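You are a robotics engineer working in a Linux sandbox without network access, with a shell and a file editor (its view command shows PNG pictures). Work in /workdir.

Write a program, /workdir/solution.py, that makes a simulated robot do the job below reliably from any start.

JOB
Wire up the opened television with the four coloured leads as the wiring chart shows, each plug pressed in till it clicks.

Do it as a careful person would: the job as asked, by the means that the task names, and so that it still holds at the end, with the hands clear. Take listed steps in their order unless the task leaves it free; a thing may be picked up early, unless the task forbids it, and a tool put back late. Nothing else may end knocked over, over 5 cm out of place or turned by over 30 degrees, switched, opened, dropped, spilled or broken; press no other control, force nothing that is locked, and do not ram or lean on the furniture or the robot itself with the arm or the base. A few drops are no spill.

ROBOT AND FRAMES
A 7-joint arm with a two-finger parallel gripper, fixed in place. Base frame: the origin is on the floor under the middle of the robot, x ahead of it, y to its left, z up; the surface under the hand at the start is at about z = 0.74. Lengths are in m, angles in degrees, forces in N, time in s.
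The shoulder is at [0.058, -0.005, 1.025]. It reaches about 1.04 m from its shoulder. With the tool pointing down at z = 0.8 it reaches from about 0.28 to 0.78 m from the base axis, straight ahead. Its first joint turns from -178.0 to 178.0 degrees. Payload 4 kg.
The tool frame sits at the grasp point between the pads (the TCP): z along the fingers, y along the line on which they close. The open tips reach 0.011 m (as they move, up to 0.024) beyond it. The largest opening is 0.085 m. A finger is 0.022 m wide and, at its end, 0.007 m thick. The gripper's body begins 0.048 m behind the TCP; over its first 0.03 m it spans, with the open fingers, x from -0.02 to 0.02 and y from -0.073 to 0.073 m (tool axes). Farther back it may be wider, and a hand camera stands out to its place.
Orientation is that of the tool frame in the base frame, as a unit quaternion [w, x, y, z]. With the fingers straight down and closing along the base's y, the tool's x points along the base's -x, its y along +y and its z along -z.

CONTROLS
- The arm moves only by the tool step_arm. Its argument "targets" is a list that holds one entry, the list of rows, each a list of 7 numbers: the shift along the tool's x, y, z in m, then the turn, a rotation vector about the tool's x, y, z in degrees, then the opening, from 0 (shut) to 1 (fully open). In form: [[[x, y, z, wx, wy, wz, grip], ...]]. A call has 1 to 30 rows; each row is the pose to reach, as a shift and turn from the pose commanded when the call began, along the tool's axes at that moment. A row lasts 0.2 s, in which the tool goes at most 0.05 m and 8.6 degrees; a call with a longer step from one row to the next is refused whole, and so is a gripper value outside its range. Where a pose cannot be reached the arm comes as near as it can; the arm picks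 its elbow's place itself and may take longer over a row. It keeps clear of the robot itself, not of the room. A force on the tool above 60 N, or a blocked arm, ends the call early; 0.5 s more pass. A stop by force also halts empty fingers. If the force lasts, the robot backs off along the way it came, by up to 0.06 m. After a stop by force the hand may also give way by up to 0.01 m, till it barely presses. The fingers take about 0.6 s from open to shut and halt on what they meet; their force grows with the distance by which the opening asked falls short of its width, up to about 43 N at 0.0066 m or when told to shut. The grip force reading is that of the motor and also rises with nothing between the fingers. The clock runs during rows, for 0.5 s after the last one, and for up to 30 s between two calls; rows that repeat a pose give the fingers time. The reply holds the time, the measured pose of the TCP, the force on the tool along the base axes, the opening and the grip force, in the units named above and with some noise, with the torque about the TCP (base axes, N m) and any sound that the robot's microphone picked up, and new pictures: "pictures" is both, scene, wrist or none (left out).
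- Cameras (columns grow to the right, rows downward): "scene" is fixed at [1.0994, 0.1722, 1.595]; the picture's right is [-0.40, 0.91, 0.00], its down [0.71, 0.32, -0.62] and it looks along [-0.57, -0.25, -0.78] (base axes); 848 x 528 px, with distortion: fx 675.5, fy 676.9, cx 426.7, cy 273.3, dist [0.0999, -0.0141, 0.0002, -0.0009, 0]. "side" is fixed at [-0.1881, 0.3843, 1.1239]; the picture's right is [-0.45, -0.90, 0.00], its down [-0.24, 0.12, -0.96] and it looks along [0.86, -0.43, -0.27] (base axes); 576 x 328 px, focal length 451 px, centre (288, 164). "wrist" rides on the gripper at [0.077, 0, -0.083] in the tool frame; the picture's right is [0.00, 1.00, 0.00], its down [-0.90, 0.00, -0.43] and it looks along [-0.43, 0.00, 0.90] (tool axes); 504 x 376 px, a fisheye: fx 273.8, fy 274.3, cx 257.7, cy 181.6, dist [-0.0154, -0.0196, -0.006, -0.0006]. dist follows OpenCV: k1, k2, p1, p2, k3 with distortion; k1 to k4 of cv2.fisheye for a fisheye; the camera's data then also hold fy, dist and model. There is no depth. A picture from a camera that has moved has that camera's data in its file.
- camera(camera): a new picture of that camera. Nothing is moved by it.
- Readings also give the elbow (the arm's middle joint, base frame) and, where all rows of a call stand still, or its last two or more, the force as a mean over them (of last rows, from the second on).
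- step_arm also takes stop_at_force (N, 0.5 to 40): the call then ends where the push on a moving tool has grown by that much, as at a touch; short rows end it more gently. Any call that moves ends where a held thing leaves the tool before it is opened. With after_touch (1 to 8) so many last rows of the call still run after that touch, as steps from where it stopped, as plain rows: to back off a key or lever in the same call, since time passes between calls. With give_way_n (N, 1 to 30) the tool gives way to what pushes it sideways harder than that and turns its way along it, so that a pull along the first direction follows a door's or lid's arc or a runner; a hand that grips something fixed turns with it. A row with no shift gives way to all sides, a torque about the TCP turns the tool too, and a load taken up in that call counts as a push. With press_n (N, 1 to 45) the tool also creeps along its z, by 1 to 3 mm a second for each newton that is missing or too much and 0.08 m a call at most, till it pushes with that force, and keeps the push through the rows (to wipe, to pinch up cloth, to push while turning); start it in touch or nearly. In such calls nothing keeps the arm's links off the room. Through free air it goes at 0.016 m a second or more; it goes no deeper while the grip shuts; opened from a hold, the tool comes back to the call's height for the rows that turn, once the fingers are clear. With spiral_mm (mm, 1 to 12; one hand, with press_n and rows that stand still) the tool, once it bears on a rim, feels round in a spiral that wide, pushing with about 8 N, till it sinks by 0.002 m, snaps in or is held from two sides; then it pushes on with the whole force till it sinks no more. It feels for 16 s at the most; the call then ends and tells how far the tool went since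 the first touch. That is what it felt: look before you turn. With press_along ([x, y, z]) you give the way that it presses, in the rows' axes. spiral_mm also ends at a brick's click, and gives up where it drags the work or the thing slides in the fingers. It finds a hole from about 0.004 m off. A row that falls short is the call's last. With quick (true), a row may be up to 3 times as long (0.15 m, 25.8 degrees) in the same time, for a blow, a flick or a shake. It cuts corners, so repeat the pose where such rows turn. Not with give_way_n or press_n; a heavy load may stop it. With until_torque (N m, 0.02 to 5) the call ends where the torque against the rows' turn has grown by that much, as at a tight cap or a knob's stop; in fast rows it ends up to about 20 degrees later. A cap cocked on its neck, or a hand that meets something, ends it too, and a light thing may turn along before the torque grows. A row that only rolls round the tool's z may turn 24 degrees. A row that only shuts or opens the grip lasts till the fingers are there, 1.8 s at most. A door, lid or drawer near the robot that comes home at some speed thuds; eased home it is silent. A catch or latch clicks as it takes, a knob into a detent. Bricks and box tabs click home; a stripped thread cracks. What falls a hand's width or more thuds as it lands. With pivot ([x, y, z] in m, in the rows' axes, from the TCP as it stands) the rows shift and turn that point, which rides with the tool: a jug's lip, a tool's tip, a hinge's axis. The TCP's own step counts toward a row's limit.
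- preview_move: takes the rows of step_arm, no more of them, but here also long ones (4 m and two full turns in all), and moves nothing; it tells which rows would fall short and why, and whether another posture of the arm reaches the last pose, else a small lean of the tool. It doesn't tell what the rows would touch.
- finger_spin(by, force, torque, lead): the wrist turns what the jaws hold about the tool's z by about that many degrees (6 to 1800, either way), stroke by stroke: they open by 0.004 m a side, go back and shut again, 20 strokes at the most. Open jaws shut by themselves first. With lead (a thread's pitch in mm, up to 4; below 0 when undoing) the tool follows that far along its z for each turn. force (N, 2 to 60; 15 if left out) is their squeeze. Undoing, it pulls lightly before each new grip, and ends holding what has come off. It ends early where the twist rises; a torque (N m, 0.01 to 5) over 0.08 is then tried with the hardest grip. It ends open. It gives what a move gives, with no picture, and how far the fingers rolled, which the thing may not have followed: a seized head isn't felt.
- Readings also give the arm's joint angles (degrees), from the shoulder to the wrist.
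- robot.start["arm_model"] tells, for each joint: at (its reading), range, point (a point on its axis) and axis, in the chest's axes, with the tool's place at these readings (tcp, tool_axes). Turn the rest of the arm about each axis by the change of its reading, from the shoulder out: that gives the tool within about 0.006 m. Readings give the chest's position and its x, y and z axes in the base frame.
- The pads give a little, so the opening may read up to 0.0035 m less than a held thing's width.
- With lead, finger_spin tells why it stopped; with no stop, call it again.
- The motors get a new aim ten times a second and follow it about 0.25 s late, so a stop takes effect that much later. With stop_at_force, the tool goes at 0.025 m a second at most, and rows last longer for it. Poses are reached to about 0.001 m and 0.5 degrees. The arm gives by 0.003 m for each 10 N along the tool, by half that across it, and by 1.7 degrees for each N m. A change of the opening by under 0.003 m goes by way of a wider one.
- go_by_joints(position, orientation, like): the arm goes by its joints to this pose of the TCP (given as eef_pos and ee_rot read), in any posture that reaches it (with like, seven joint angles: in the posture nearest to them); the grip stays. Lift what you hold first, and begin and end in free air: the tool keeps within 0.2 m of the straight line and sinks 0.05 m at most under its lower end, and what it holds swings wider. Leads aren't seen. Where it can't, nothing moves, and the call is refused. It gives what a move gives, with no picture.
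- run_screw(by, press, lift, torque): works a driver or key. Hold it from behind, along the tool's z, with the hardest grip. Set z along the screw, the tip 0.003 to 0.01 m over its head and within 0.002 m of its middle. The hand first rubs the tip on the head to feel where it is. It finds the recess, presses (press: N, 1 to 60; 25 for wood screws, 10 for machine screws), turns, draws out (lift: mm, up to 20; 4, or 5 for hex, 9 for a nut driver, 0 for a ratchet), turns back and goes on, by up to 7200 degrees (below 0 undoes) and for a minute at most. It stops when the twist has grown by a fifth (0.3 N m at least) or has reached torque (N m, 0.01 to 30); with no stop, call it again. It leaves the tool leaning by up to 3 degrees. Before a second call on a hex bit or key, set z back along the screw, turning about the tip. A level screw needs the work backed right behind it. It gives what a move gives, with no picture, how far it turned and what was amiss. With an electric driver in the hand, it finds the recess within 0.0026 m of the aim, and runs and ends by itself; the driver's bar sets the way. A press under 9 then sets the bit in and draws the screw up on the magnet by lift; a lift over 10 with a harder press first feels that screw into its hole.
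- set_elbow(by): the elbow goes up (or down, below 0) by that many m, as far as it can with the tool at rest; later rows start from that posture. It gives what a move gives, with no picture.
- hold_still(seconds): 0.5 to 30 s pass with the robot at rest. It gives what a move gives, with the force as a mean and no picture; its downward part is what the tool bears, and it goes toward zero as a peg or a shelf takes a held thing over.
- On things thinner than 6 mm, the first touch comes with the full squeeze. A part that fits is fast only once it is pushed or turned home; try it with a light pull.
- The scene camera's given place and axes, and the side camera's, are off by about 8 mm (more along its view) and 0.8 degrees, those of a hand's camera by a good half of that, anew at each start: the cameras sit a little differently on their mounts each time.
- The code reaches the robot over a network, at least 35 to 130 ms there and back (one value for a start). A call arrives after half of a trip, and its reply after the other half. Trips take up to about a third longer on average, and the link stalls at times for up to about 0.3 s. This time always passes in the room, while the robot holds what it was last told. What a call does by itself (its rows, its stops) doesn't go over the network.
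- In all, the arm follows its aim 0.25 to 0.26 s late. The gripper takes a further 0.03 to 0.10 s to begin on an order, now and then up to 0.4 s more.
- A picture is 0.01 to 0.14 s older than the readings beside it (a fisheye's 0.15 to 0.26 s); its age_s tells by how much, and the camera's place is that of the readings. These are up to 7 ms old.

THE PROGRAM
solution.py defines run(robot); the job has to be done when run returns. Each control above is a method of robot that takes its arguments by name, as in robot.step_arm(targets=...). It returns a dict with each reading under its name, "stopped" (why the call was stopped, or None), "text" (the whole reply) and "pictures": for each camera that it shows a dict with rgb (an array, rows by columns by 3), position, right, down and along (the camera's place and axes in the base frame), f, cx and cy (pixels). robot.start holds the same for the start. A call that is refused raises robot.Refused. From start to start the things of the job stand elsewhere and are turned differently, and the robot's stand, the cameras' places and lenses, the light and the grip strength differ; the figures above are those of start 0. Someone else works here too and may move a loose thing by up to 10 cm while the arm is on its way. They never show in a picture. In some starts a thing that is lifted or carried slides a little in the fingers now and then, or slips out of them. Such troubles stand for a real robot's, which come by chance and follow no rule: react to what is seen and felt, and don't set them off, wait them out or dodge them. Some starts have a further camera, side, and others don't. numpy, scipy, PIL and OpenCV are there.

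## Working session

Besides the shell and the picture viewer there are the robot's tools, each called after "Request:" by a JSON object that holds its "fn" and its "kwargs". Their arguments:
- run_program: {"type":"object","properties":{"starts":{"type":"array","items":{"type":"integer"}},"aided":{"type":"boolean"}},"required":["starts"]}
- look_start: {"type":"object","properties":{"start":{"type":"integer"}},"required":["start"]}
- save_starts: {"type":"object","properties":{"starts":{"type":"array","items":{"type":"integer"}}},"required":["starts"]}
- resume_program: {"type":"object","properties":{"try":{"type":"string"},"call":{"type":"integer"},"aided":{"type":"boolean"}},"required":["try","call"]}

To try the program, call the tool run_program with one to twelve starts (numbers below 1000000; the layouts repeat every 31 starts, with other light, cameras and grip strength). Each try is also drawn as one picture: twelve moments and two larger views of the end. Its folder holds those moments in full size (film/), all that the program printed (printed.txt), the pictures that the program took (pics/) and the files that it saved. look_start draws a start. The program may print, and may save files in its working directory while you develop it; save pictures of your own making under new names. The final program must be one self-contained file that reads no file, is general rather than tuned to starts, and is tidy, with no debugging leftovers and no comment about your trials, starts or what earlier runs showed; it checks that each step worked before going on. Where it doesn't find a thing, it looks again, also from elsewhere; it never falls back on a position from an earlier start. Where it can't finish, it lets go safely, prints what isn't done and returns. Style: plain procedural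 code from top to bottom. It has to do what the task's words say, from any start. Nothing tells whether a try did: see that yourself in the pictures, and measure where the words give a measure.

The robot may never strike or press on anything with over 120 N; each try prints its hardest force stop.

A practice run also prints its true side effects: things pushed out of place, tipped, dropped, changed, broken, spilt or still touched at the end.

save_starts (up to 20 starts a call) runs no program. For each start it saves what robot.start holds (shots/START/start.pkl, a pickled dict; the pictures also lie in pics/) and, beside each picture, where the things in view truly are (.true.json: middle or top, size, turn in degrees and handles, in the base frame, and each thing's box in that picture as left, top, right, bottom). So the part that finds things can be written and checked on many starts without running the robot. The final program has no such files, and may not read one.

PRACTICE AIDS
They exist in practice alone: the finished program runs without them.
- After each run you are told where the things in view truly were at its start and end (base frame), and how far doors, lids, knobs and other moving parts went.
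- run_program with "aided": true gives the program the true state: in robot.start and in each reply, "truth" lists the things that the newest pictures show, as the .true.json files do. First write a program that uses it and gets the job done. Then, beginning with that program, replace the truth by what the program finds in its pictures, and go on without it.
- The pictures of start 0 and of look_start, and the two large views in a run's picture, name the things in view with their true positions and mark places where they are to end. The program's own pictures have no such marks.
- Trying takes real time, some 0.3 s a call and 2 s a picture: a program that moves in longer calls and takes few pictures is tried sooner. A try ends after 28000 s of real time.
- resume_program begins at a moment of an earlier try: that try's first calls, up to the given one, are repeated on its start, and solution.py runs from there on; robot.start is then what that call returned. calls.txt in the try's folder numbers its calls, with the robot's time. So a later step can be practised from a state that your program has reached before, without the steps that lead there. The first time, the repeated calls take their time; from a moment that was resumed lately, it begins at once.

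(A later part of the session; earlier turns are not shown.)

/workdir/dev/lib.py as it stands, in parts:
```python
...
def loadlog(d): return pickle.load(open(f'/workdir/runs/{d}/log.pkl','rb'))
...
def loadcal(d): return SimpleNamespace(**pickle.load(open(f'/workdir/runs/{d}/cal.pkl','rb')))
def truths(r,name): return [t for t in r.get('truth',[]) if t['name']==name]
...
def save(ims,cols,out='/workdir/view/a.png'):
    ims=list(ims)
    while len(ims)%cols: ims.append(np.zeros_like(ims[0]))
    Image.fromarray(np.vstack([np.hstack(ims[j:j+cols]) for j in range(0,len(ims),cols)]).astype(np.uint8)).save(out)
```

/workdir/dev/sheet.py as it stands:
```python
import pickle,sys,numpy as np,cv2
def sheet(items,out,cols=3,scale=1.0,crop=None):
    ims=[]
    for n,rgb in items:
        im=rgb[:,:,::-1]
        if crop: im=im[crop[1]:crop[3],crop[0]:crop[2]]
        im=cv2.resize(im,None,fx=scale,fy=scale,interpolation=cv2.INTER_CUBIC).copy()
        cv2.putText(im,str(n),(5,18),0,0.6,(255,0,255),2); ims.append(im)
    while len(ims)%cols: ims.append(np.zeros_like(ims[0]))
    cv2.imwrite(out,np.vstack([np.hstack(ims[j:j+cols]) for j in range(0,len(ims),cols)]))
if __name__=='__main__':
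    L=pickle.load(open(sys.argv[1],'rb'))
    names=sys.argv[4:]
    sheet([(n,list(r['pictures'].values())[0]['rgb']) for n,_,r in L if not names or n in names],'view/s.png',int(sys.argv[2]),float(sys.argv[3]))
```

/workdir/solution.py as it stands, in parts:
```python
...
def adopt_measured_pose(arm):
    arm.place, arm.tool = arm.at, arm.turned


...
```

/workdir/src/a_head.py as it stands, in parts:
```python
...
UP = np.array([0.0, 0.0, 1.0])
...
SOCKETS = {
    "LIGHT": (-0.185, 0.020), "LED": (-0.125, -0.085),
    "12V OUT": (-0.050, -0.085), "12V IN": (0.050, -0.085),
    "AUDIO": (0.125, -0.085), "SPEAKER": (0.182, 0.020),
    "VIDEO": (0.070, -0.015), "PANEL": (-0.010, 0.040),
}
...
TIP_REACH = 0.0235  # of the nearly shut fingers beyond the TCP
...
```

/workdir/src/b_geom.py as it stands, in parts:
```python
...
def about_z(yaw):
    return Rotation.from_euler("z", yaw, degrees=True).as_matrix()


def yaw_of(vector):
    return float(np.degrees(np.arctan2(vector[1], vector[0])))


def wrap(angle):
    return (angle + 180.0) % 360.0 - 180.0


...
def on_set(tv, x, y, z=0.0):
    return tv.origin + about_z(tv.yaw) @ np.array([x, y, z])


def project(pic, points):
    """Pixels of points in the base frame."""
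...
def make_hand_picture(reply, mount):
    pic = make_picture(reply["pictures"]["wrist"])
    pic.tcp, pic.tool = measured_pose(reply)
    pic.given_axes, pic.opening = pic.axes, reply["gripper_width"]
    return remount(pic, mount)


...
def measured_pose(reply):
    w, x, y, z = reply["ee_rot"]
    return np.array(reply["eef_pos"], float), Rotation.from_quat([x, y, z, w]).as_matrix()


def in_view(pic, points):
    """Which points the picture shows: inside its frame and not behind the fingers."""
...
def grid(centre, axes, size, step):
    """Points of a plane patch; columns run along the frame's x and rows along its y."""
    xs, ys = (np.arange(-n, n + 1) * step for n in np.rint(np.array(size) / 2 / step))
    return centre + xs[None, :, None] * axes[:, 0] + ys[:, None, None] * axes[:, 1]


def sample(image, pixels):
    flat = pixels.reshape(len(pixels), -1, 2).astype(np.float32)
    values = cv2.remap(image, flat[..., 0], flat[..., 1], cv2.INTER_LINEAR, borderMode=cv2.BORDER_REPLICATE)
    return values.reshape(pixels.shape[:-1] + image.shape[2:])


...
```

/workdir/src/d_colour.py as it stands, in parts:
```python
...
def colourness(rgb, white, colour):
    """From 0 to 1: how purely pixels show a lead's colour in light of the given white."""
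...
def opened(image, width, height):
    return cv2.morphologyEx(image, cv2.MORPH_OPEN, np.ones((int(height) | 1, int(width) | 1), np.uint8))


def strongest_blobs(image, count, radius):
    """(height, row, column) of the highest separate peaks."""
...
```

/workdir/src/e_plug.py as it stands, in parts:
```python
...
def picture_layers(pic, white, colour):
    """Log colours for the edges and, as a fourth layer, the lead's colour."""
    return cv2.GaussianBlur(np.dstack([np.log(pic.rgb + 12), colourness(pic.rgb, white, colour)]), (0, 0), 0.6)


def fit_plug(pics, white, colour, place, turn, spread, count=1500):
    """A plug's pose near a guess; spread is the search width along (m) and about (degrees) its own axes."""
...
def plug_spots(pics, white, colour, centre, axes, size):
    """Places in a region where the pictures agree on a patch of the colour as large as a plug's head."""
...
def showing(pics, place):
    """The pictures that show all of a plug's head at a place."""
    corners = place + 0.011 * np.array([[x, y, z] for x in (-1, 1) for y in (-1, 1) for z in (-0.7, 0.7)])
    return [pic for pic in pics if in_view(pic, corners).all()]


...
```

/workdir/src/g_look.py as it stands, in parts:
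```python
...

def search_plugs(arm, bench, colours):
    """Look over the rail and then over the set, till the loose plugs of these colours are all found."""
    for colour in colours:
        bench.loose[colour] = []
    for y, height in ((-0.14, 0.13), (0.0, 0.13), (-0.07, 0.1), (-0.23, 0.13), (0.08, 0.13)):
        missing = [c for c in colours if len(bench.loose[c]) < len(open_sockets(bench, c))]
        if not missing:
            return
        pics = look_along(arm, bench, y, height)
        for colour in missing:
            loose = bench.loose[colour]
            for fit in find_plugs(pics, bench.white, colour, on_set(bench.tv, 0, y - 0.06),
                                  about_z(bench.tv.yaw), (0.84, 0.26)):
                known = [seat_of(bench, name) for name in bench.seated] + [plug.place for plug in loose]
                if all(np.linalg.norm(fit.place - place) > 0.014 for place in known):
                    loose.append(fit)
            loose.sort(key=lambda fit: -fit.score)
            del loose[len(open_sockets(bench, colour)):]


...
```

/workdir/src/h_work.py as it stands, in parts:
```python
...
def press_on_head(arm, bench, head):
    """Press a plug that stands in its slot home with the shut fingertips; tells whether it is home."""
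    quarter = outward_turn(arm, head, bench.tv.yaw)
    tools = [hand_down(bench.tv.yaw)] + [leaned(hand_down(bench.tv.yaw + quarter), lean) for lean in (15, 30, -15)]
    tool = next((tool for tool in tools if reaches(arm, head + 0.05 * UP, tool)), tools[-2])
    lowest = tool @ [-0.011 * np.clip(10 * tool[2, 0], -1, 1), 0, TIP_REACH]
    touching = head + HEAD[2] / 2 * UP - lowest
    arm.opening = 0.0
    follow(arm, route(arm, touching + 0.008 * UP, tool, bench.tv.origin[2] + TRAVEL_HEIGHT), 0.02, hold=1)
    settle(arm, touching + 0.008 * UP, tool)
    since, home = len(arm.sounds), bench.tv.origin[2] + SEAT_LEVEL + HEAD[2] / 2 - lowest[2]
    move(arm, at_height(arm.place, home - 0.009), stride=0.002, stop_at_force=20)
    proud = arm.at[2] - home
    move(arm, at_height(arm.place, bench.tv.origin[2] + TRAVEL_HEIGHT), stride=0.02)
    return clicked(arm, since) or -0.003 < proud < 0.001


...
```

```bash
cd /workdir && cat > dev/t24.py <<'EOF'
exec(open('/workdir/dev/lib.py').read())
import os
for d in sorted(os.listdir('runs')):
    if d[:3] not in sys.argv[1:]: continue
    C=loadcal(d)
    ms=[m for m in C.marks if m[2]=='press_on_head']
    if not ms: continue
    L=loadlog(d); out=[]
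    for a,b,n in ms:
        for i in range(a,b):
            if L[i][1].get('stop_at_force')==20:
                r=L[i][2]; at,tool=measured_pose(r)
                lowest=tool@[-0.011*np.clip(10*tool[2,0],-1,1),0,TIP_REACH]
                tip=at[2]+lowest[2]
                out.append('%.1f/%.1f(%s%.0f)'%((tip-C.tv.origin[2]-0.0165)*1000,(tip-0.781-0.0165)*1000,'S' if r['stopped'] else 'F',r['wrist_force'][2])+('L' if tool[2,2]>-0.99 else ''))
    print(d,'z %.4f'%C.tv.origin[2],' '.join(out))
EOF
python3 dev/t24.py 009 010 011 012; for d in runs/0{08,09,10,11,12}_*; do grep -h study_bench $d/printed.txt | tr -d '[]' | awk '{printf "%s ", $6}'; done; python3 - <<'EOF'
exec(open('/workdir/dev/lib.py').read())
L=loadlog('012_start30'); print(L[185][2]['text'][:900]); print(L[190][2]['text'][:600])
EOF
```

```text
009_start6 z 0.7802 0.7/-0.1(F12) 0.8/0.0(F12)L 0.5/-0.3(F13) 0.7/-0.1(S2) 0.7/-0.1(S1) 0.5/-0.3(F15) 0.5/-0.3(F19) 0.7/-0.1(F15) 0.6/-0.2(F17) 0.9/0.1(F11)L 0.6/-0.2(F12) 0.7/-0.1(S2) 0.6/-0.2(S1) 0.6/-0.2(F16) 0.6/-0.2(F17)
011_start26 z 0.7804 0.4/-0.2(F18)
012_start0 z 0.7808 -0.0/-0.2(S2) -0.0/-0.2(F12)
012_start30 z 0.7795 1.2/-0.3(F15) 1.4/-0.1(S1) 1.2/-0.3(F16) 1.6/0.1(F16) 1.3/-0.2(F12) 1.5/-0.0(S1) 1.5/-0.0(S1) 1.3/-0.2(F17) 1.2/-0.3(S0) 1.3/-0.2(F13) 1.1/-0.4(F18) 1.3/-0.2(F18) 1.6/0.1(F17) 1.4/-0.1(F12) 1.2/-0.3(S-1) 1.3/-0.2(S1) 1.4/-0.1(S2)
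012_start5 z 0.7809 0.2/0.1(S1)
0.7802 0.7805 0.7805 0.7795 0.7802 0.7806 0.7807 0.7811 0.7817 0.7807 0.781 0.7817 0.7812 0.781 0.7799 0.781 0.7804 0.7808 0.7814 0.7799 0.7801 0.7795 0.7809 clock: 420.1
eef_pos: [0.3777, 0.3565, 0.8209]
ee_rot: [0.002, 0.929, -0.371, -0.002]
wrist_force: [0.0, -0.3, 0.6]
moment: [-0.01, 0.01, -0.03]
gripper_width: 0.0
grip_force: 13.0
joint angles: [59.2, 38.7, 17.3, 98.1, -15.3, 45.8, -78.2]
elbow: [0.2006, 0.2274, 1.3541]
joints allow a turn about the tool's z of: [140.0, -320.0]
chest position: [0.0, 0.0001, 1.0249]
chest axes: [[1.0, 0.0, 0.0], [0.0, 1.0, 0.0], [0.0, 0.0, 1.0]]
stopped in row 12: the force on the tool changed by as much as was asked; the commanded pose now lies on the row's line, as far along as the tool got
clock: 429.4
eef_pos: [0.4463, 0.4303, 0.8207]
ee_rot: [0.0, 0.929, -0.371, -0.002]
wrist_force: [-3.1, -3.3, 15.9]
moment: [-0.06, 0.05, -0.01]
gripper_width: 0.0
grip_force: 12.9
joint angles: [56.9, 49.2, 17.3, 75.0, -15.6, 58.1, -80.5]
elbow: [0.2419, 0.2636, 1.298]
joints allow a turn about the tool's z of: [120.0, -300.0]
chest position: [-0.0003, -0.0002, 1.0249]
chest axes: [[1.0, 0.0, 0.0003], [0.0, 1.0, 0.0003], [-0.0003, -0.0003, 1.0]]
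```

```bash
cd /workdir && sed -i 's/return clicked(arm, since) or -0.003 < proud < 0.001/return clicked(arm, since) or abs(proud) < 0.003/' src/h_work.py && cat > dev/t25.py <<'EOF'
exec(open('/workdir/dev/lib.py').read())
d='012_start30'; L=loadlog(d); C=loadcal(d); R=about_z(C.tv.yaw)
ims=[];cs=[]
for g in range(253,273,4):
    rs=[L[i][2] for i in range(g,g+4)]
    pics=[make_hand_picture(r,C.mount) for r in rs]
    y=float(np.median([(R.T@(p.tcp-C.tv.origin))[1] for p in pics]))+0.077
    print('band',round(y,3))
    for spot in plug_spots(pics,C.white,'blue',on_set(C.tv,0,y-0.06),R,(0.84,0.26)):
        sh=showing(pics,spot)
        if len(sh)<2: continue
        f=fit_plug(sh,C.white,'blue',spot,R,(0.004,0.004,0.008,25,25,180),4000)
        print('  ',np.round(R.T@(spot-C.tv.origin)*1000),np.round(R.T@(f.place-C.tv.origin)*1000),'s%.2f c%.2f l%.2f'%(f.score,f.colour,f.lead),len(sh))
    if g in(257,269):
        for p in pics[1:3]:
            c=project(p,on_set(C.tv,*SOCKETS['PANEL'])).astype(int); y0=max(c[1]-60,0)
            crop=p.rgb[y0:y0+120,c[0]-70:c[0]+70]
            ims.append(cv2.resize(crop,None,fx=2.5,fy=2.5)); cs.append(cv2.resize(np.dstack([colourness(crop,C.white,'blue')*300]*3),None,fx=2.5,fy=2.5).clip(0,255))
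save(ims+cs,4)
EOF
python3 dev/t25.py
```

```text
band -0.139
band 0.001
   [-10.  41.  12.] [-11.  39.   9.] s0.71 c0.24 l0.20 2
   [ 18.  51. -28.] [ 19.  50. -36.] s0.62 c0.22 l0.06 2
   [-44.  43. -24.] [-41.  45. -32.] s0.59 c0.20 l0.09 2
   [20. 31.  0.] [18. 27.  0.] s0.41 c0.14 l0.19 3
band -0.069
band -0.231
band 0.079
   [ 24.  45. -20.] [ 28.  49. -28.] s0.34 c0.06 l0.04 4
   [-10.  67.   8.] [-14.  71.  16.] s0.38 c0.15 l0.07 4
   [-46.  37. -20.] [-50.  41. -17.] s0.39 c0.12 l0.07 4
   [ 18.  25. -28.] [ 22.  21. -31.] s0.48 c0.13 l0.04 4
   [-10.  39.  20.] [-9. 40. 12.] s0.66 c0.28 l0.20 4
```

View /workdir/view/a.png

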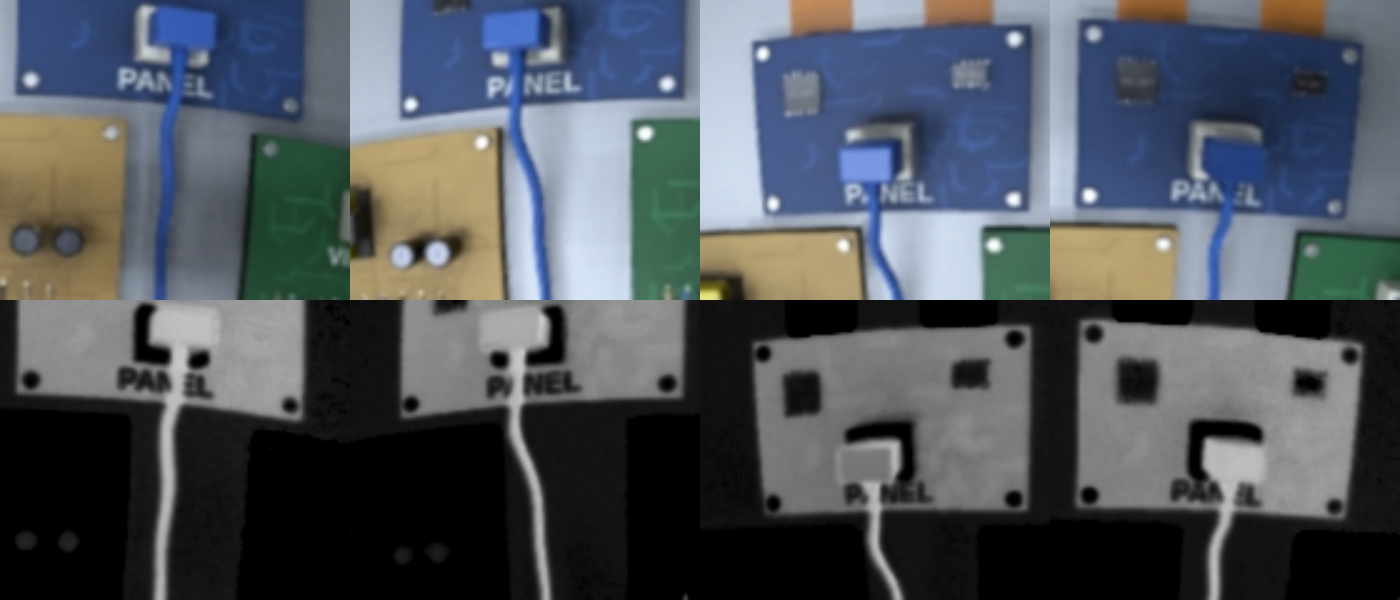

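```bash
cd /workdir && cat > dev/drops.py <<'EOF'

_D = SimpleNamespace(rng=None, armed=None, done=set())
_pi = plug_in
def plug_in(arm, bench, colour, name, grip):
    if _D.rng is None: _D.rng = np.random.default_rng(int(abs(bench.tv.origin[0]) * 1e6))
    _D.armed = None
    if name not in _D.done:
        _D.done.add(name)
        if name == 'PANEL': _D.armed = 1.0
        elif _D.rng.random() < 0.5: _D.armed = _D.rng.uniform(0.15, 1.0)
    return _pi(arm, bench, colour, name, grip)
def _tamper(robot, k):
    if _D.armed is None: return k
    rows = k['targets'][0]; n = max(2, int(_D.armed * len(rows))); _D.armed = None
    rows = [list(r) for r in rows[:min(n, 24)]]
    rows += [rows[-1][:6] + [g] for g in (0.35, 0.35, 0.35, 0, 0, 0)]
    print('      INJECTED DROP at row', n)
    _D.stop = True
    return dict(k, targets=[rows])
_send = send
def send(arm, poses, **options):
    _D.stop = False
    _send(arm, poses, **options)
    if _D.stop: adopt_measured_pose(arm)
EOF
cat src/*.py dev/wrap.py dev/drops.py > solution.py && python3 -c "import ast;ast.parse(open('solution.py').read())" && echo ok
```

```text
ok
```

Request:
{"fn": "run_program", "kwargs": {"starts": [16,30,2,3,15], "aided": true}}

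```text
start 16: the program ran to its end; ended at 668 s after 275 calls; force stops 0; side effects: none; picture: runs/013_start16/film.png
truly, at the start (base frame, m): orange lead middle [0.747, 0.057, 0.747]; orange plug middle [0.774, -0.015, 0.758], turned 180.0 degrees; orange plug middle [0.721, -0.015, 0.758], turned -180.0 degrees; red lead middle [0.623, 0.057, 0.747]; red plug middle [0.649, -0.015, 0.758], turned 180.0 degrees; red plug middle [0.596, -0.015, 0.758], turned -180.0 degrees; blue lead middle [0.498, 0.057, 0.747]; blue plug middle [0.524, -0.015, 0.758], turned 180.0 degrees; blue plug middle [0.471, -0.015, 0.758], turned -180.0 degrees; yellow lead middle [0.372, 0.057, 0.747]; yellow plug middle [0.399, -0.015, 0.758], turned 180.0 degrees; yellow plug middle [0.346, -0.015, 0.758], turned -180.0 degrees; opened television middle [0.598, -0.185, 0.762], turned 178.0 degrees
truly, at the end (base frame, m): orange lead middle [0.781, -0.101, 0.768]; orange plug middle [0.782, -0.212, 0.785], turned 177.0 degrees; orange plug middle [0.726, -0.105, 0.785], turned 178.0 degrees; red lead middle [0.603, -0.031, 0.766]; red plug middle [0.651, -0.102, 0.785], turned 178.0 degrees; red plug middle [0.551, -0.099, 0.785], turned 177.0 degrees; blue lead middle [0.574, -0.099, 0.772]; blue plug middle [0.596, -0.168, 0.775], turned 143.0 degrees; blue plug middle [0.529, -0.168, 0.785], turned 178.0 degrees; yellow lead middle [0.424, -0.087, 0.77]; yellow plug middle [0.476, -0.096, 0.785], turned 178.0 degrees; yellow plug middle [0.415, -0.199, 0.785], turned 178.0 degrees; opened television middle [0.598, -0.185, 0.762], turned 178.0 degrees; wiring chart middle [0.585, -0.479, 0.873], turned 175.0 degrees

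start 30: the program ran to its end; ended at 755 s after 320 calls; force stops 0; side effects: none; picture: runs/013_start30/film.png
truly, at the start (base frame, m): orange lead middle [0.452, 0.675, 0.747]; orange plug middle [0.522, 0.643, 0.758], turned -135.0 degrees; orange plug middle [0.485, 0.606, 0.758], turned -135.0 degrees; red lead middle [0.364, 0.587, 0.747]; red plug middle [0.434, 0.554, 0.758], turned -135.0 degrees; red plug middle [0.397, 0.517, 0.758], turned -135.0 degrees; blue lead middle [0.276, 0.498, 0.747]; blue plug middle [0.345, 0.466, 0.758], turned -135.0 degrees; blue plug middle [0.309, 0.429, 0.758], turned -135.0 degrees; yellow lead middle [0.187, 0.41, 0.747]; yellow plug middle [0.257, 0.377, 0.758], turned -135.0 degrees; yellow plug middle [0.22, 0.341, 0.758], turned -135.0 degrees; opened television middle [0.474, 0.335, 0.762], turned -134.0 degrees
truly, at the end (base frame, m): orange lead middle [0.534, 0.527, 0.768]; orange plug middle [0.617, 0.454, 0.785], turned -134.0 degrees; orange plug middle [0.5, 0.485, 0.786], turned -135.0 degrees; red lead middle [0.36, 0.44, 0.768]; red plug middle [0.448, 0.43, 0.785], turned -134.0 degrees; red plug middle [0.378, 0.358, 0.785], turned -135.0 degrees; blue lead middle [0.417, 0.358, 0.774]; blue plug middle [0.51, 0.315, 0.785], turned -136.0 degrees; blue plug middle [0.414, 0.295, 0.785], turned -135.0 degrees; yellow lead middle [0.285, 0.273, 0.771]; yellow plug middle [0.326, 0.305, 0.785], turned -134.0 degrees; yellow plug middle [0.362, 0.191, 0.785], turned -134.0 degrees; opened television middle [0.474, 0.335, 0.762], turned -134.0 degrees; wiring chart middle [0.697, 0.151, 0.873], turned -145.0 degrees

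start 2: the program ran to its end; ended at 706 s after 296 calls; force stops 0; side effects: none; picture: runs/013_start2/film.png
truly, at the start (base frame, m): orange lead middle [0.747, 0.057, 0.747]; orange plug middle [0.774, -0.015, 0.758], turned 180.0 degrees; orange plug middle [0.721, -0.015, 0.758], turned -180.0 degrees; red lead middle [0.623, 0.057, 0.747]; red plug middle [0.649, -0.015, 0.758], turned 180.0 degrees; red plug middle [0.596, -0.015, 0.758], turned -180.0 degrees; blue lead middle [0.498, 0.057, 0.747]; blue plug middle [0.524, -0.015, 0.758], turned 180.0 degrees; blue plug middle [0.471, -0.015, 0.758], turned -180.0 degrees; yellow lead middle [0.372, 0.057, 0.747]; yellow plug middle [0.399, -0.015, 0.758], turned 180.0 degrees; yellow plug middle [0.346, -0.015, 0.758], turned -180.0 degrees; wiring chart middle [0.582, -0.479, 0.873], turned 172.0 degrees; opened television middle [0.516, -0.188, 0.762], turned 178.0 degrees
truly, at the end (base frame, m): orange lead middle [0.699, -0.105, 0.768]; orange plug middle [0.7, -0.216, 0.785], turned 177.0 degrees; orange plug middle [0.645, -0.108, 0.784], turned 178.0 degrees; red lead middle [0.52, -0.033, 0.766]; red plug middle [0.57, -0.105, 0.785], turned 178.0 degrees; red plug middle [0.47, -0.1, 0.785], turned 177.0 degrees; blue lead middle [0.492, -0.111, 0.772]; blue plug middle [0.5, -0.187, 0.775], turned 140.0 degrees; blue plug middle [0.447, -0.17, 0.785], turned 177.0 degrees; yellow lead middle [0.342, -0.089, 0.771]; yellow plug middle [0.395, -0.098, 0.785], turned 178.0 degrees; yellow plug middle [0.333, -0.2, 0.784], turned 178.0 degrees; opened television middle [0.516, -0.188, 0.762], turned 178.0 degrees; wiring chart middle [0.582, -0.479, 0.873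], turned 172.0 degrees

start 3: the program ran to its end; ended at 595 s after 257 calls; force stops 0; side effects: none; picture: runs/013_start3/film.png
truly, at the start (base frame, m): orange lead middle [0.747, 0.107, 0.747]; orange plug middle [0.774, 0.035, 0.758], turned 180.0 degrees; orange plug middle [0.722, 0.035, 0.758], turned -180.0 degrees; red lead middle [0.623, 0.107, 0.747]; red plug middle [0.649, 0.035, 0.758], turned 180.0 degrees; red plug middle [0.597, 0.035, 0.758], turned -180.0 degrees; blue lead middle [0.498, 0.107, 0.747]; blue plug middle [0.524, 0.035, 0.758], turned 180.0 degrees; blue plug middle [0.472, 0.035, 0.758], turned -180.0 degrees; yellow lead middle [0.372, 0.107, 0.747]; yellow plug middle [0.399, 0.035, 0.758], turned 180.0 degrees; yellow plug middle [0.347, 0.035, 0.758], turned -180.0 degrees; opened television middle [0.596, -0.134, 0.762], turned -178.0 degrees; wiring chart middle [0.565, -0.417, 0.873], turned 174.0 degrees
truly, at the end (base frame, m): orange lead middle [0.774, -0.038, 0.768]; orange plug middle [0.781, -0.148, 0.785], turned -178.0 degrees; orange plug middle [0.718, -0.045, 0.785], turned -179.0 degrees; red lead middle [0.59, 0.02, 0.767]; red plug middle [0.643, -0.048, 0.785], turned -178.0 degrees; red plug middle [0.543, -0.051, 0.784], turned -180.0 degrees; blue lead middle [0.571, -0.077, 0.774]; blue plug middle [0.607, -0.173, 0.785], turned -179.0 degrees; blue plug middle [0.525, -0.121, 0.785], turned -178.0 degrees; yellow lead middle [0.416, -0.047, 0.771]; yellow plug middle [0.468, -0.053, 0.785], turned -178.0 degrees; yellow plug middle [0.415, -0.16, 0.785], turned -179.0 degrees; opened television middle [0.596, -0.134, 0.762], turned -178.0 degrees; wiring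 chart middle [0.565, -0.417, 0.873], turned 174.0 degrees

start 15: the program ran to its end; ended at 465 s after 201 calls; force stops 0; side effects: none; picture: runs/013_start15/film.png
truly, at the start (base frame, m): orange lead middle [0.747, 0.057, 0.747]; orange plug middle [0.774, -0.015, 0.758], turned 180.0 degrees; orange plug middle [0.721, -0.015, 0.758], turned -180.0 degrees; red lead middle [0.623, 0.057, 0.747]; red plug middle [0.649, -0.015, 0.758], turned 180.0 degrees; red plug middle [0.596, -0.015, 0.758], turned -180.0 degrees; blue lead middle [0.498, 0.057, 0.747]; blue plug middle [0.524, -0.015, 0.758], turned 180.0 degrees; blue plug middle [0.471, -0.015, 0.758], turned -180.0 degrees; yellow lead middle [0.372, 0.057, 0.747]; yellow plug middle [0.399, -0.015, 0.758], turned 180.0 degrees; yellow plug middle [0.346, -0.015, 0.758], turned -180.0 degrees; opened television middle [0.544, -0.195, 0.762], turned -179.0 degrees; wiring chart middle [0.585, -0.451, 0.873], turned 179.0 degrees
truly, at the end (base frame, m): orange lead middle [0.721, -0.1, 0.768]; orange plug middle [0.729, -0.211, 0.785], turned -179.0 degrees; orange plug middle [0.667, -0.107, 0.785], turned -179.0 degrees; red lead middle [0.537, -0.04, 0.768]; red plug middle [0.592, -0.109, 0.785], turned -179.0 degrees; red plug middle [0.492, -0.111, 0.785], turned -178.0 degrees; blue lead middle [0.519, -0.138, 0.774]; blue plug middle [0.555, -0.235, 0.785], turned -179.0 degrees; blue plug middle [0.474, -0.182, 0.785], turned -179.0 degrees; yellow lead middle [0.365, -0.107, 0.772]; yellow plug middle [0.416, -0.113, 0.785], turned -178.0 degrees; yellow plug middle [0.362, -0.219, 0.785], turned -178.0 degrees; opened television middle [0.544,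 -0.195, 0.762], turned -179.0 degrees; wiring chart middle [0.585, -0.451, 0.873], turned 179.0 degrees
```

```bash
cd /workdir && for d in runs/013_*; do echo "== $d"; grep -v '^$' $d/printed.txt | grep -E 'INJECT|search|stopped.*(left|short|block|above|60)|pop|pick_up.*(None|misses [1-9])|press_on_head False|sweep|lead_over|Trace|Error|Not done|plug_in.*False' | tail -n +2 | sed 's/INJECTED DROP at row/DROP/; s/search_plugs//; s/[()]//g' | cut -c1-125 | grep -v 'plug_in' ; done
```

```text
== runs/013_start15
      DROP 17
#62 t170  {'blue': [1.02, 0.43, 0.51, [-0.003, -0.008, -0.001]]}
      DROP 10
#134 t323  {'yellow': [1.21, 0.58, 0.7, [0.125, -0.16, -0.018], 1.1, 0.69, 0.59, [0.193, -0.184, -0.016]]}
== runs/013_start16
      DROP 2
#28 t88  {'blue': [0.98, 0.51, 0.59, [0.151, -0.166, -0.011], 0.92, 0.43, 0.55, [0.082, -0.167, -0.018]]}
      DROP 18
#72 t187  {'blue': []}
      DROP 9
#118 t287  {'yellow': [1.12, 0.55, 0.62, [0.153, -0.144, -0.018], 1.02, 0.64, 0.55, [0.26, -0.16, -0.017]]}
      #125 ['stopped in row 9: the held thing left the tool; the commande'] F [0.0, 0.6, 1.0]
#133 t323  {'yellow': [1.05, 0.53, 0.58, [0.181, -0.143, -0.017], 0.96, 0.61, 0.5, [0.262, -0.16, -0.02]]}
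      DROP 14
#166 t402  {'yellow': [1.03, 0.61, 0.56, [0.188, -0.041, -0.002]]}
#243 t572  {'blue': []}
#269 t644  {'blue': []}
Not done: blue at PANEL.
== runs/013_start2
      DROP 6
#37 t115  {'blue': [0.9, 0.39, 0.5, [0.019, -0.165, -0.01], 0.82, 0.33, 0.54, [-0.002, -0.173, -0.017]]}
      #44 ['stopped in row 8: the held thing left the tool; the commande'] F [-0.7, -4.6, -0.1]
#52 t147  {'blue': [0.89, 0.4, 0.49, [0.022, -0.16, -0.009], 0.87, 0.34, 0.54, [-0.001, -0.173, -0.018]]}
      DROP 17
#100 t250  {'blue': []}
      DROP 8
#148 t355  {'yellow': [1.29, 0.62, 0.7, [0.122, -0.144, -0.023], 1.1, 0.68, 0.62, [0.176, -0.166, -0.016]]}
      DROP 3
#202 t472  {'orange': [0.97, 0.34, 0.5, [-0.251, -0.183, -0.017], 0.93, 0.3, 0.39, [-0.22, -0.186, -0.014]]}
#260 t604  {'blue': []}
#286 t674  {'blue': []}
Not done: blue at PANEL.
== runs/013_start3
      DROP 10
#32 t105  {'blue': [0.97, 0.44, 0.55, [0.066, -0.171, -0.016], 0.95, 0.52, 0.34, [0.122, -0.091, 0.017]]}
      DROP 18
#65 t174  {'blue': [0.96, 0.46, 0.55, [-0.008, -0.008, -0.001]]}
      DROP 2
#112 t266  {'red': [1.13, 0.62, 0.66, [-0.052, -0.139, -0.021]]}
#119 t281 pick_up red 12V OUT misses 1 -> None w 0.0319
#124 t294  {'red': [1.11, 0.61, 0.66, [-0.052, -0.139, -0.021]]}
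#132 t314 pick_up red 12V OUT misses 2 -> None w 0.0262
#137 t329  {'red': [1.14, 0.62, 0.67, [-0.052, -0.139, -0.021]]}
      DROP 7
#179 t418  {'yellow': [1.18, 0.7, 0.62, [0.252, -0.114, -0.024]]}
      DROP 6
#211 t486  {'orange': [1.15, 0.62, 0.43, [-0.149, -0.138, -0.021], 0.9, 0.34, 0.53, [-0.183, -0.163, -0.016]]}
#219 t503 pick_up orange LED misses 1 -> None w 0.0319
#224 t515  {'orange': [1.15, 0.62, 0.42, [-0.149, -0.138, -0.022], 0.91, 0.35, 0.53, [-0.184, -0.162, -0.016]]}
== runs/013_start30
      DROP 17
#47 t130  {'blue': [0.89, 0.43, 0.5, [0.008, -0.014, -0.001]]}
      DROP 10
#79 t198  {'red': [1.02, 0.48, 0.54, [-0.13, -0.181, -0.017], 1.01, 0.57, 0.65, [-0.002, -0.144, -0.022]]}
      DROP 8
#114 t271  {'red': [0.98, 0.48, 0.41, [-0.072, -0.093, 0.005]]}
      DROP 11
#160 t367  {'yellow': [0.68, 0.18, 0.62, [0.188, -0.125, -0.023]]}
#168 t384 pick_up yellow SPEAKER misses 1 -> None w 0.0321
#173 t397  {'yellow': [0.7, 0.17, 0.61, [0.187, -0.126, -0.022]]}
#182 t416 pick_up yellow SPEAKER misses 2 -> None w 0.0258
#187 t430  {'yellow': [0.69, 0.18, 0.6, [0.186, -0.126, -0.02]]}
#196 t449 pick_up yellow SPEAKER misses 3 -> None w 0.0321
#201 t462  {'yellow': [0.68, 0.18, 0.6, [0.186, -0.126, -0.019]]}
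#210 t483 pick_up yellow SPEAKER misses 4 -> None w 0.0259
#219 t507  {'yellow': [1.05, 0.61, 0.57, [0.181, -0.07, -0.002]]}
      DROP 9
#263 t610  {'orange': [0.92, 0.36, 0.41, [-0.253, -0.18, -0.014], 0.83, 0.32, 0.31, [-0.238, -0.166, -0.012]]}
      DROP 4
#293 t682  {'orange': [1.08, 0.64, 0.53, [-0.25, -0.146, -0.024]]}
```

```bash
cd /workdir && cat > dev/t25.py <<'EOF'
exec(open('/workdir/dev/lib.py').read())
ims=[]
for d,a,c in (('013_start16',53,'blue'),('013_start2',81,'blue'),('013_start30',157,'yellow')):
  L=loadlog(d); C=loadcal(d); R=about_z(C.tv.yaw)
  b=[m[1] for m in C.marks if m[2]=='search_plugs' and m[0]<=a+1<m[1]][0]; a=[m[0] for m in C.marks if m[2]=='search_plugs' and m[0]<=a+1<m[1]][0]
  T=[t for i in range(a,b) for t in truths(L[i][2],c+' plug') if abs(t['centre'][2]-0.785)>0.002][0]
  print(d,a,b,'truth',np.round(R.T@(T['centre']-C.tv.origin)*1000),wrap(T['yaw']-C.tv.yaw),T['tilt'])
  for g in range(a,b,4):
    rs=[L[i][2] for i in range(g,g+4)]
    pics=[make_hand_picture(r,C.mount) for r in rs]
    y=float(np.median([(R.T@(p.tcp-C.tv.origin))[1] for p in pics]))+0.077
    for spot in plug_spots(pics,C.white,c,on_set(C.tv,0,y-0.06),R,(0.84,0.26)):
        sh=showing(pics,spot)
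        if len(sh)<2: continue
        f=fit_plug(sh,C.white,c,spot,R,(0.004,0.004,0.008,25,25,180),4000)
        if np.linalg.norm(f.place-T['centre'])<0.04: print('  %.2f'%y,np.round(R.T@(spot-C.tv.origin)*1000),np.round(R.T@(f.place-C.tv.origin)*1000),'yaw %.0f s%.2f c%.2f l%.2f'%(wrap(yaw_of(f.turn[:,0])-C.tv.yaw),f.score,f.colour,f.lead),len(sh))
    if g==(a+4 if c=='blue' else a):
        for p in pics:
            cc=project(p,np.array(T['centre'])).astype(int)
            ims.append(cv2.warpAffine(p.rgb,np.array([[2.5,0,175-2.5*cc[0]],[0,2.5,125-2.5*cc[1]]]),(350,250)))
save(ims,4)
EOF
python3 dev/t25.py
```

```text
013_start16 53 73 truth [  1. -17.  -6.] -35.45045464063418 3
013_start2 81 101 truth [16.  0. -5.] -38.0321553514284 4
  0.08 [ 22.  26. -16.] [ 18.  23. -11.] yaw 178 s0.55 c0.22 l0.05 4
013_start30 157 161 truth [177. -76.  -6.] 8.520911700096406 1
```

View /workdir/view/a.png

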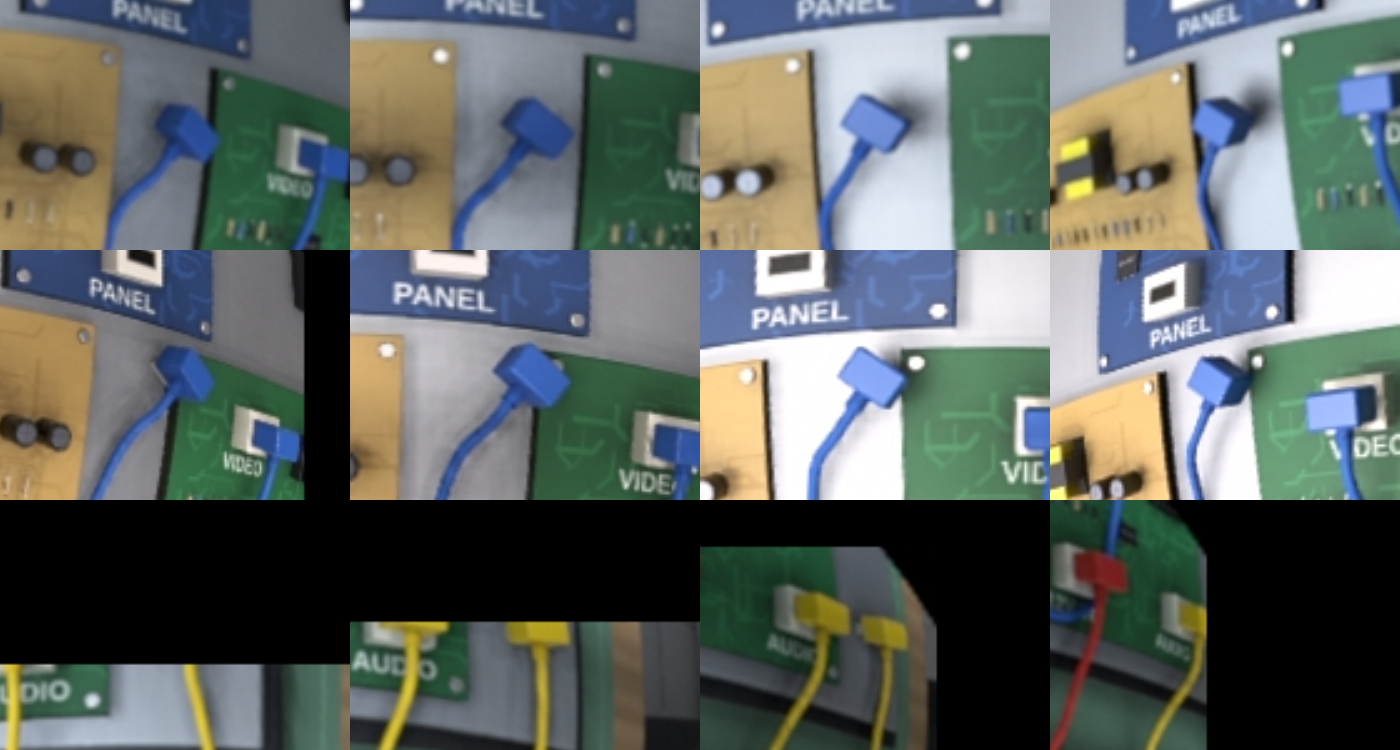

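```bash
cd /workdir && cat > dev/t26.py <<'EOF'
exec(open('/workdir/dev/lib.py').read())
ims=[]
for d,g,c in (('013_start16',57,'blue'),('013_start2',85,'blue')):
    L=loadlog(d); C=loadcal(d); R=about_z(C.tv.yaw)
    pics=[make_hand_picture(L[i][2],C.mount) for i in range(g,g+4)]
    centre=on_set(C.tv,0,-0.06); layers=[picture_layers(p,C.white,c)[...,3].copy() for p in pics]
    stack=[];raw=[]
    for height in centre[2]+np.arange(-0.028,0.025,0.004):
        points=grid(np.r_[centre[:2],height],R,(0.84,0.26),0.002)
        seen=np.array([in_view(p,points) for p in pics]); values=np.array([sample(l,project(p,points)) for p,l in zip(pics,layers)])
        agreed=(np.where(seen,values,1).min(0)*(seen.sum(0)>=2)).astype(np.float32)**2
        stack.append(cv2.blur(opened(agreed,3,3)-opened(agreed,15,15),(7,7))); raw.append(agreed)
    S=np.array(stack).max(0)
    print([(round(v,3),np.round(R.T@(points[r,k]-C.tv.origin)*1000)[:2].tolist()) for v,r,k in strongest_blobs(S,9,10)])
    ims+=[cv2.resize(np.dstack([x[::-1,100:320]*600]*3).clip(0,255),None,fx=2.5,fy=2.5) for x in (raw[7],S)]
save(ims,2)
EOF
python3 dev/t26.py
```

```text
[(0.218, [24.0, 52.0]), (0.191, [-40.0, 40.0]), (0.186, [14.0, 70.0]), (0.169, [22.0, 32.0]), (0.148, [-2.0, 56.0]), (0.14, [-56.0, 54.0]), (0.13, [2.0, -16.0]), (0.1, [72.0, -16.0]), (0.098, [-38.0, 20.0])]
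[(0.2, [-10.0, 70.0]), (0.159, [20.0, 50.0]), (0.143, [-44.0, 40.0]), (0.142, [-0.0, 52.0]), (0.124, [22.0, 70.0]), (0.119, [22.0, 30.0]), (0.105, [16.0, 0.0]), (0.098, [-28.0, 60.0]), (0.082, [-54.0, 58.0])]
```

View /workdir/view/a.png

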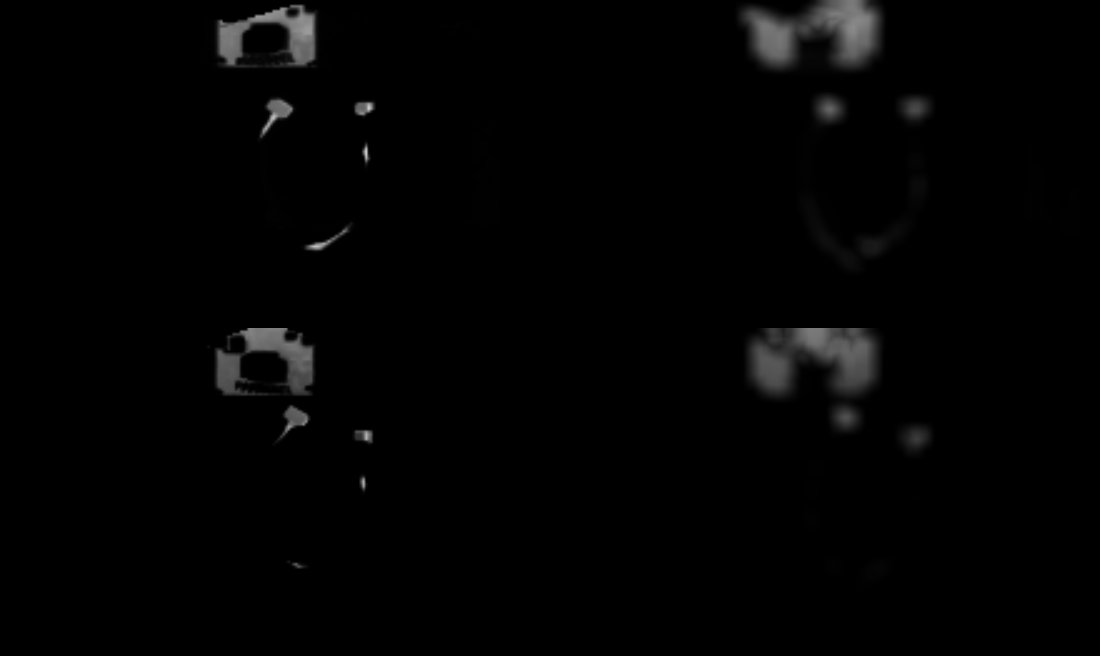

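```bash
cd /workdir && cat > dev/mkbands.py <<'EOF'
exec(open('/workdir/dev/lib.py').read())
import os,re
bands=[]
for d in sorted(os.listdir('runs')):
    if d[:3] not in ('009','010','011','012','013'): continue
    L=loadlog(d); C=loadcal(d); R=about_z(C.tv.yaw); seen=set()
    cols={int(m[1]):re.findall(r"'(\w+)':",m[2]) for m in re.finditer(r'#(\d+) t\d+ search_plugs (.*)',open(f'runs/{d}/printed.txt').read())}
    for a,b,n in C.marks:
        if n!='search_plugs': continue
        cs=cols[b-1]
        if len(cs)==4: cs=['orange'] if d[:3]!='013' else cs
        idx=[i for i in range(a,b) if 'wrist' in (L[i][2].get('pictures') or {})]
        for g in range(0,len(idx),4):
            rs=[L[i][2] for i in idx[g:g+4]]
            pics=[make_hand_picture(r,C.mount) for r in rs]
            y=float(np.median([(R.T@(p.tcp-C.tv.origin))[1] for p in pics]))+0.077
            for c in cs:
                T={tuple(t['centre']) for r in rs for t in truths(r,c+' plug')}
                key=(c,round(y,2),tuple(sorted(tuple(np.round(t,2)) for t in T)))
                if key in seen or y<-0.2: continue
                seen.add(key)
                for p in pics: p.rgb=p.rgb.astype(np.uint8)
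                bands.append((d,idx[g],c,y,pics,C.white,C.tv,[np.array(t) for t in T]))
print(len(bands)); pickle.dump(bands,open('/tmp/bands.pkl','wb'))
EOF
python3 dev/mkbands.py
cat > dev/t27.py <<'EOF'
exec(open('/workdir/dev/lib.py').read())
from multiprocessing import Pool
B=pickle.load(open('/tmp/bands.pkl','rb'))
for b in B:
    for p in b[4]: p.rgb=p.rgb.astype(np.float32)
def chroma_layer(pic,white,colour,k):
    value=pic.rgb.max(-1); ref=np.percentile(value[::4,::4],85)
    return colourness(pic.rgb,white,colour)*(value+12)/((1-k)*value+k*ref+12)
def spots(pics,white,colour,centre,axes,size,k,mode):
    layers=[cv2.GaussianBlur(chroma_layer(p,white,colour,k).astype(np.float32),(0,0),0.6) for p in pics]
    stack,heights=[],centre[2]+np.arange(-0.028,0.025,0.004)
    for height in heights:
        points=grid(np.r_[centre[:2],height],axes,size,0.002)
        seen=np.array([in_view(p,points) for p in pics]); values=np.array([sample(l,project(p,points)) for p,l in zip(pics,layers)])
        agreed=(np.where(seen,values,1).min(0)*(seen.sum(0)>=2)).astype(np.float32)**2
        if mode==0: stack.append(cv2.blur(opened(agreed,3,3)-opened(agreed,15,15),(7,7)))
        else:
            o=opened(agreed,3,3); stack.append(cv2.blur(o,(7,7))-cv2.blur(o,(mode,mode)))
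    stack=np.array(stack)
    return [(v,np.r_[points[r,c,:2],heights[stack[:,r,c].argmax()]]) for v,r,c in strongest_blobs(stack.max(0),15,10)]
def work(a):
    j,k,mode=a; d,g,c,y,pics,white,tv,T=B[j]; R=about_z(tv.yaw)
    S=spots(pics,white,c,on_set(tv,0,y-0.06),R,(0.84,0.26),k,mode); out=[]
    U=[]
    for t in T:
        if all(np.linalg.norm(t-u)>0.005 for u in U): U.append(t)
    for t in U:
        h=t+0.005*UP; l=R.T@(h-tv.origin)
        if len(showing(pics,h))<2 or abs(l[1]-y+0.06)>0.125: continue
        m=[(i,v,s[2]-h[2]) for i,(v,s) in enumerate(S) if np.linalg.norm((s-h)[:2])<0.008]
        out.append((d,g,c,np.round(l*1000),m[0] if m else (99,0,0)))
    return out
for k,mode in ((0,0),(0.75,0),(1,0),(0,17),(0.75,17),(1,17)):
    res=sum(Pool(2).map(work,[(j,k,mode) for j in range(len(B))]),[])
    ranks=np.array([r[4][0] for r in res]); v=np.array([r[4][1] for r in res]); dz=np.array([r[4][2] for r in res])
    print(k,mode,len(res),'ranks',np.bincount(np.minimum(ranks,15)),'v p0/2/10',np.percentile(v[ranks<99],[0,2,10]).round(3),'|dz|>8:',(abs(dz)>0.008).sum())
    if (k,mode)==(0.75,17):
        for r in res:
            if r[4][0]>3: print('   ',r)
EOF
time OMP_NUM_THREADS=1 python3 dev/t27.py
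```

```text
110
0 0 169 ranks [75 67  4  4  1  1  5  2  4  1  1  0  0  0  0  4] v p0/2/10 [0.024 0.05  0.102] |dz|>8: 6
0.75 0 169 ranks [85 78  2  0  0  0  1  0  0  0  0  0  0  0  0  3] v p0/2/10 [0.007 0.061 0.103] |dz|>8: 5
1 0 169 ranks [85 77  2  1  1  0  0  0  0  0  0  0  0  0  0  3] v p0/2/10 [0.005 0.062 0.098] |dz|>8: 5
0 17 169 ranks [76 71  4  5  1  1  2  0  0  0  0  0  0  0  0  9] v p0/2/10 [0.019 0.036 0.075] |dz|>8: 20
0.75 17 169 ranks [86 76  2  0  0  0  0  0  0  0  0  0  0  0  0  5] v p0/2/10 [0.005 0.045 0.075] |dz|>8: 22
    ('009_start6', 9, 'orange', array([-244., -218.,  -17.]), (99, 0, 0))
    ('011_start26', 9, 'orange', array([-259., -199.,  -17.]), (99, 0, 0))
    ('013_start2', 9, 'orange', array([-252., -181.,  -17.]), (99, 0, 0))
    ('013_start2', 13, 'orange', array([-199., -179.,  -17.]), (99, 0, 0))
    ('013_start2', 191, 'orange', array([-251., -181.,  -17.]), (99, 0, 0))
1 17 169 ranks [86 77  1  0  0  0  0  0  0  0  0  0  0  0  0  5] v p0/2/10 [0.004 0.045 0.072] |dz|>8: 14
real	6m14.118s
user	11m52.681s
sys	0m6.531s
```

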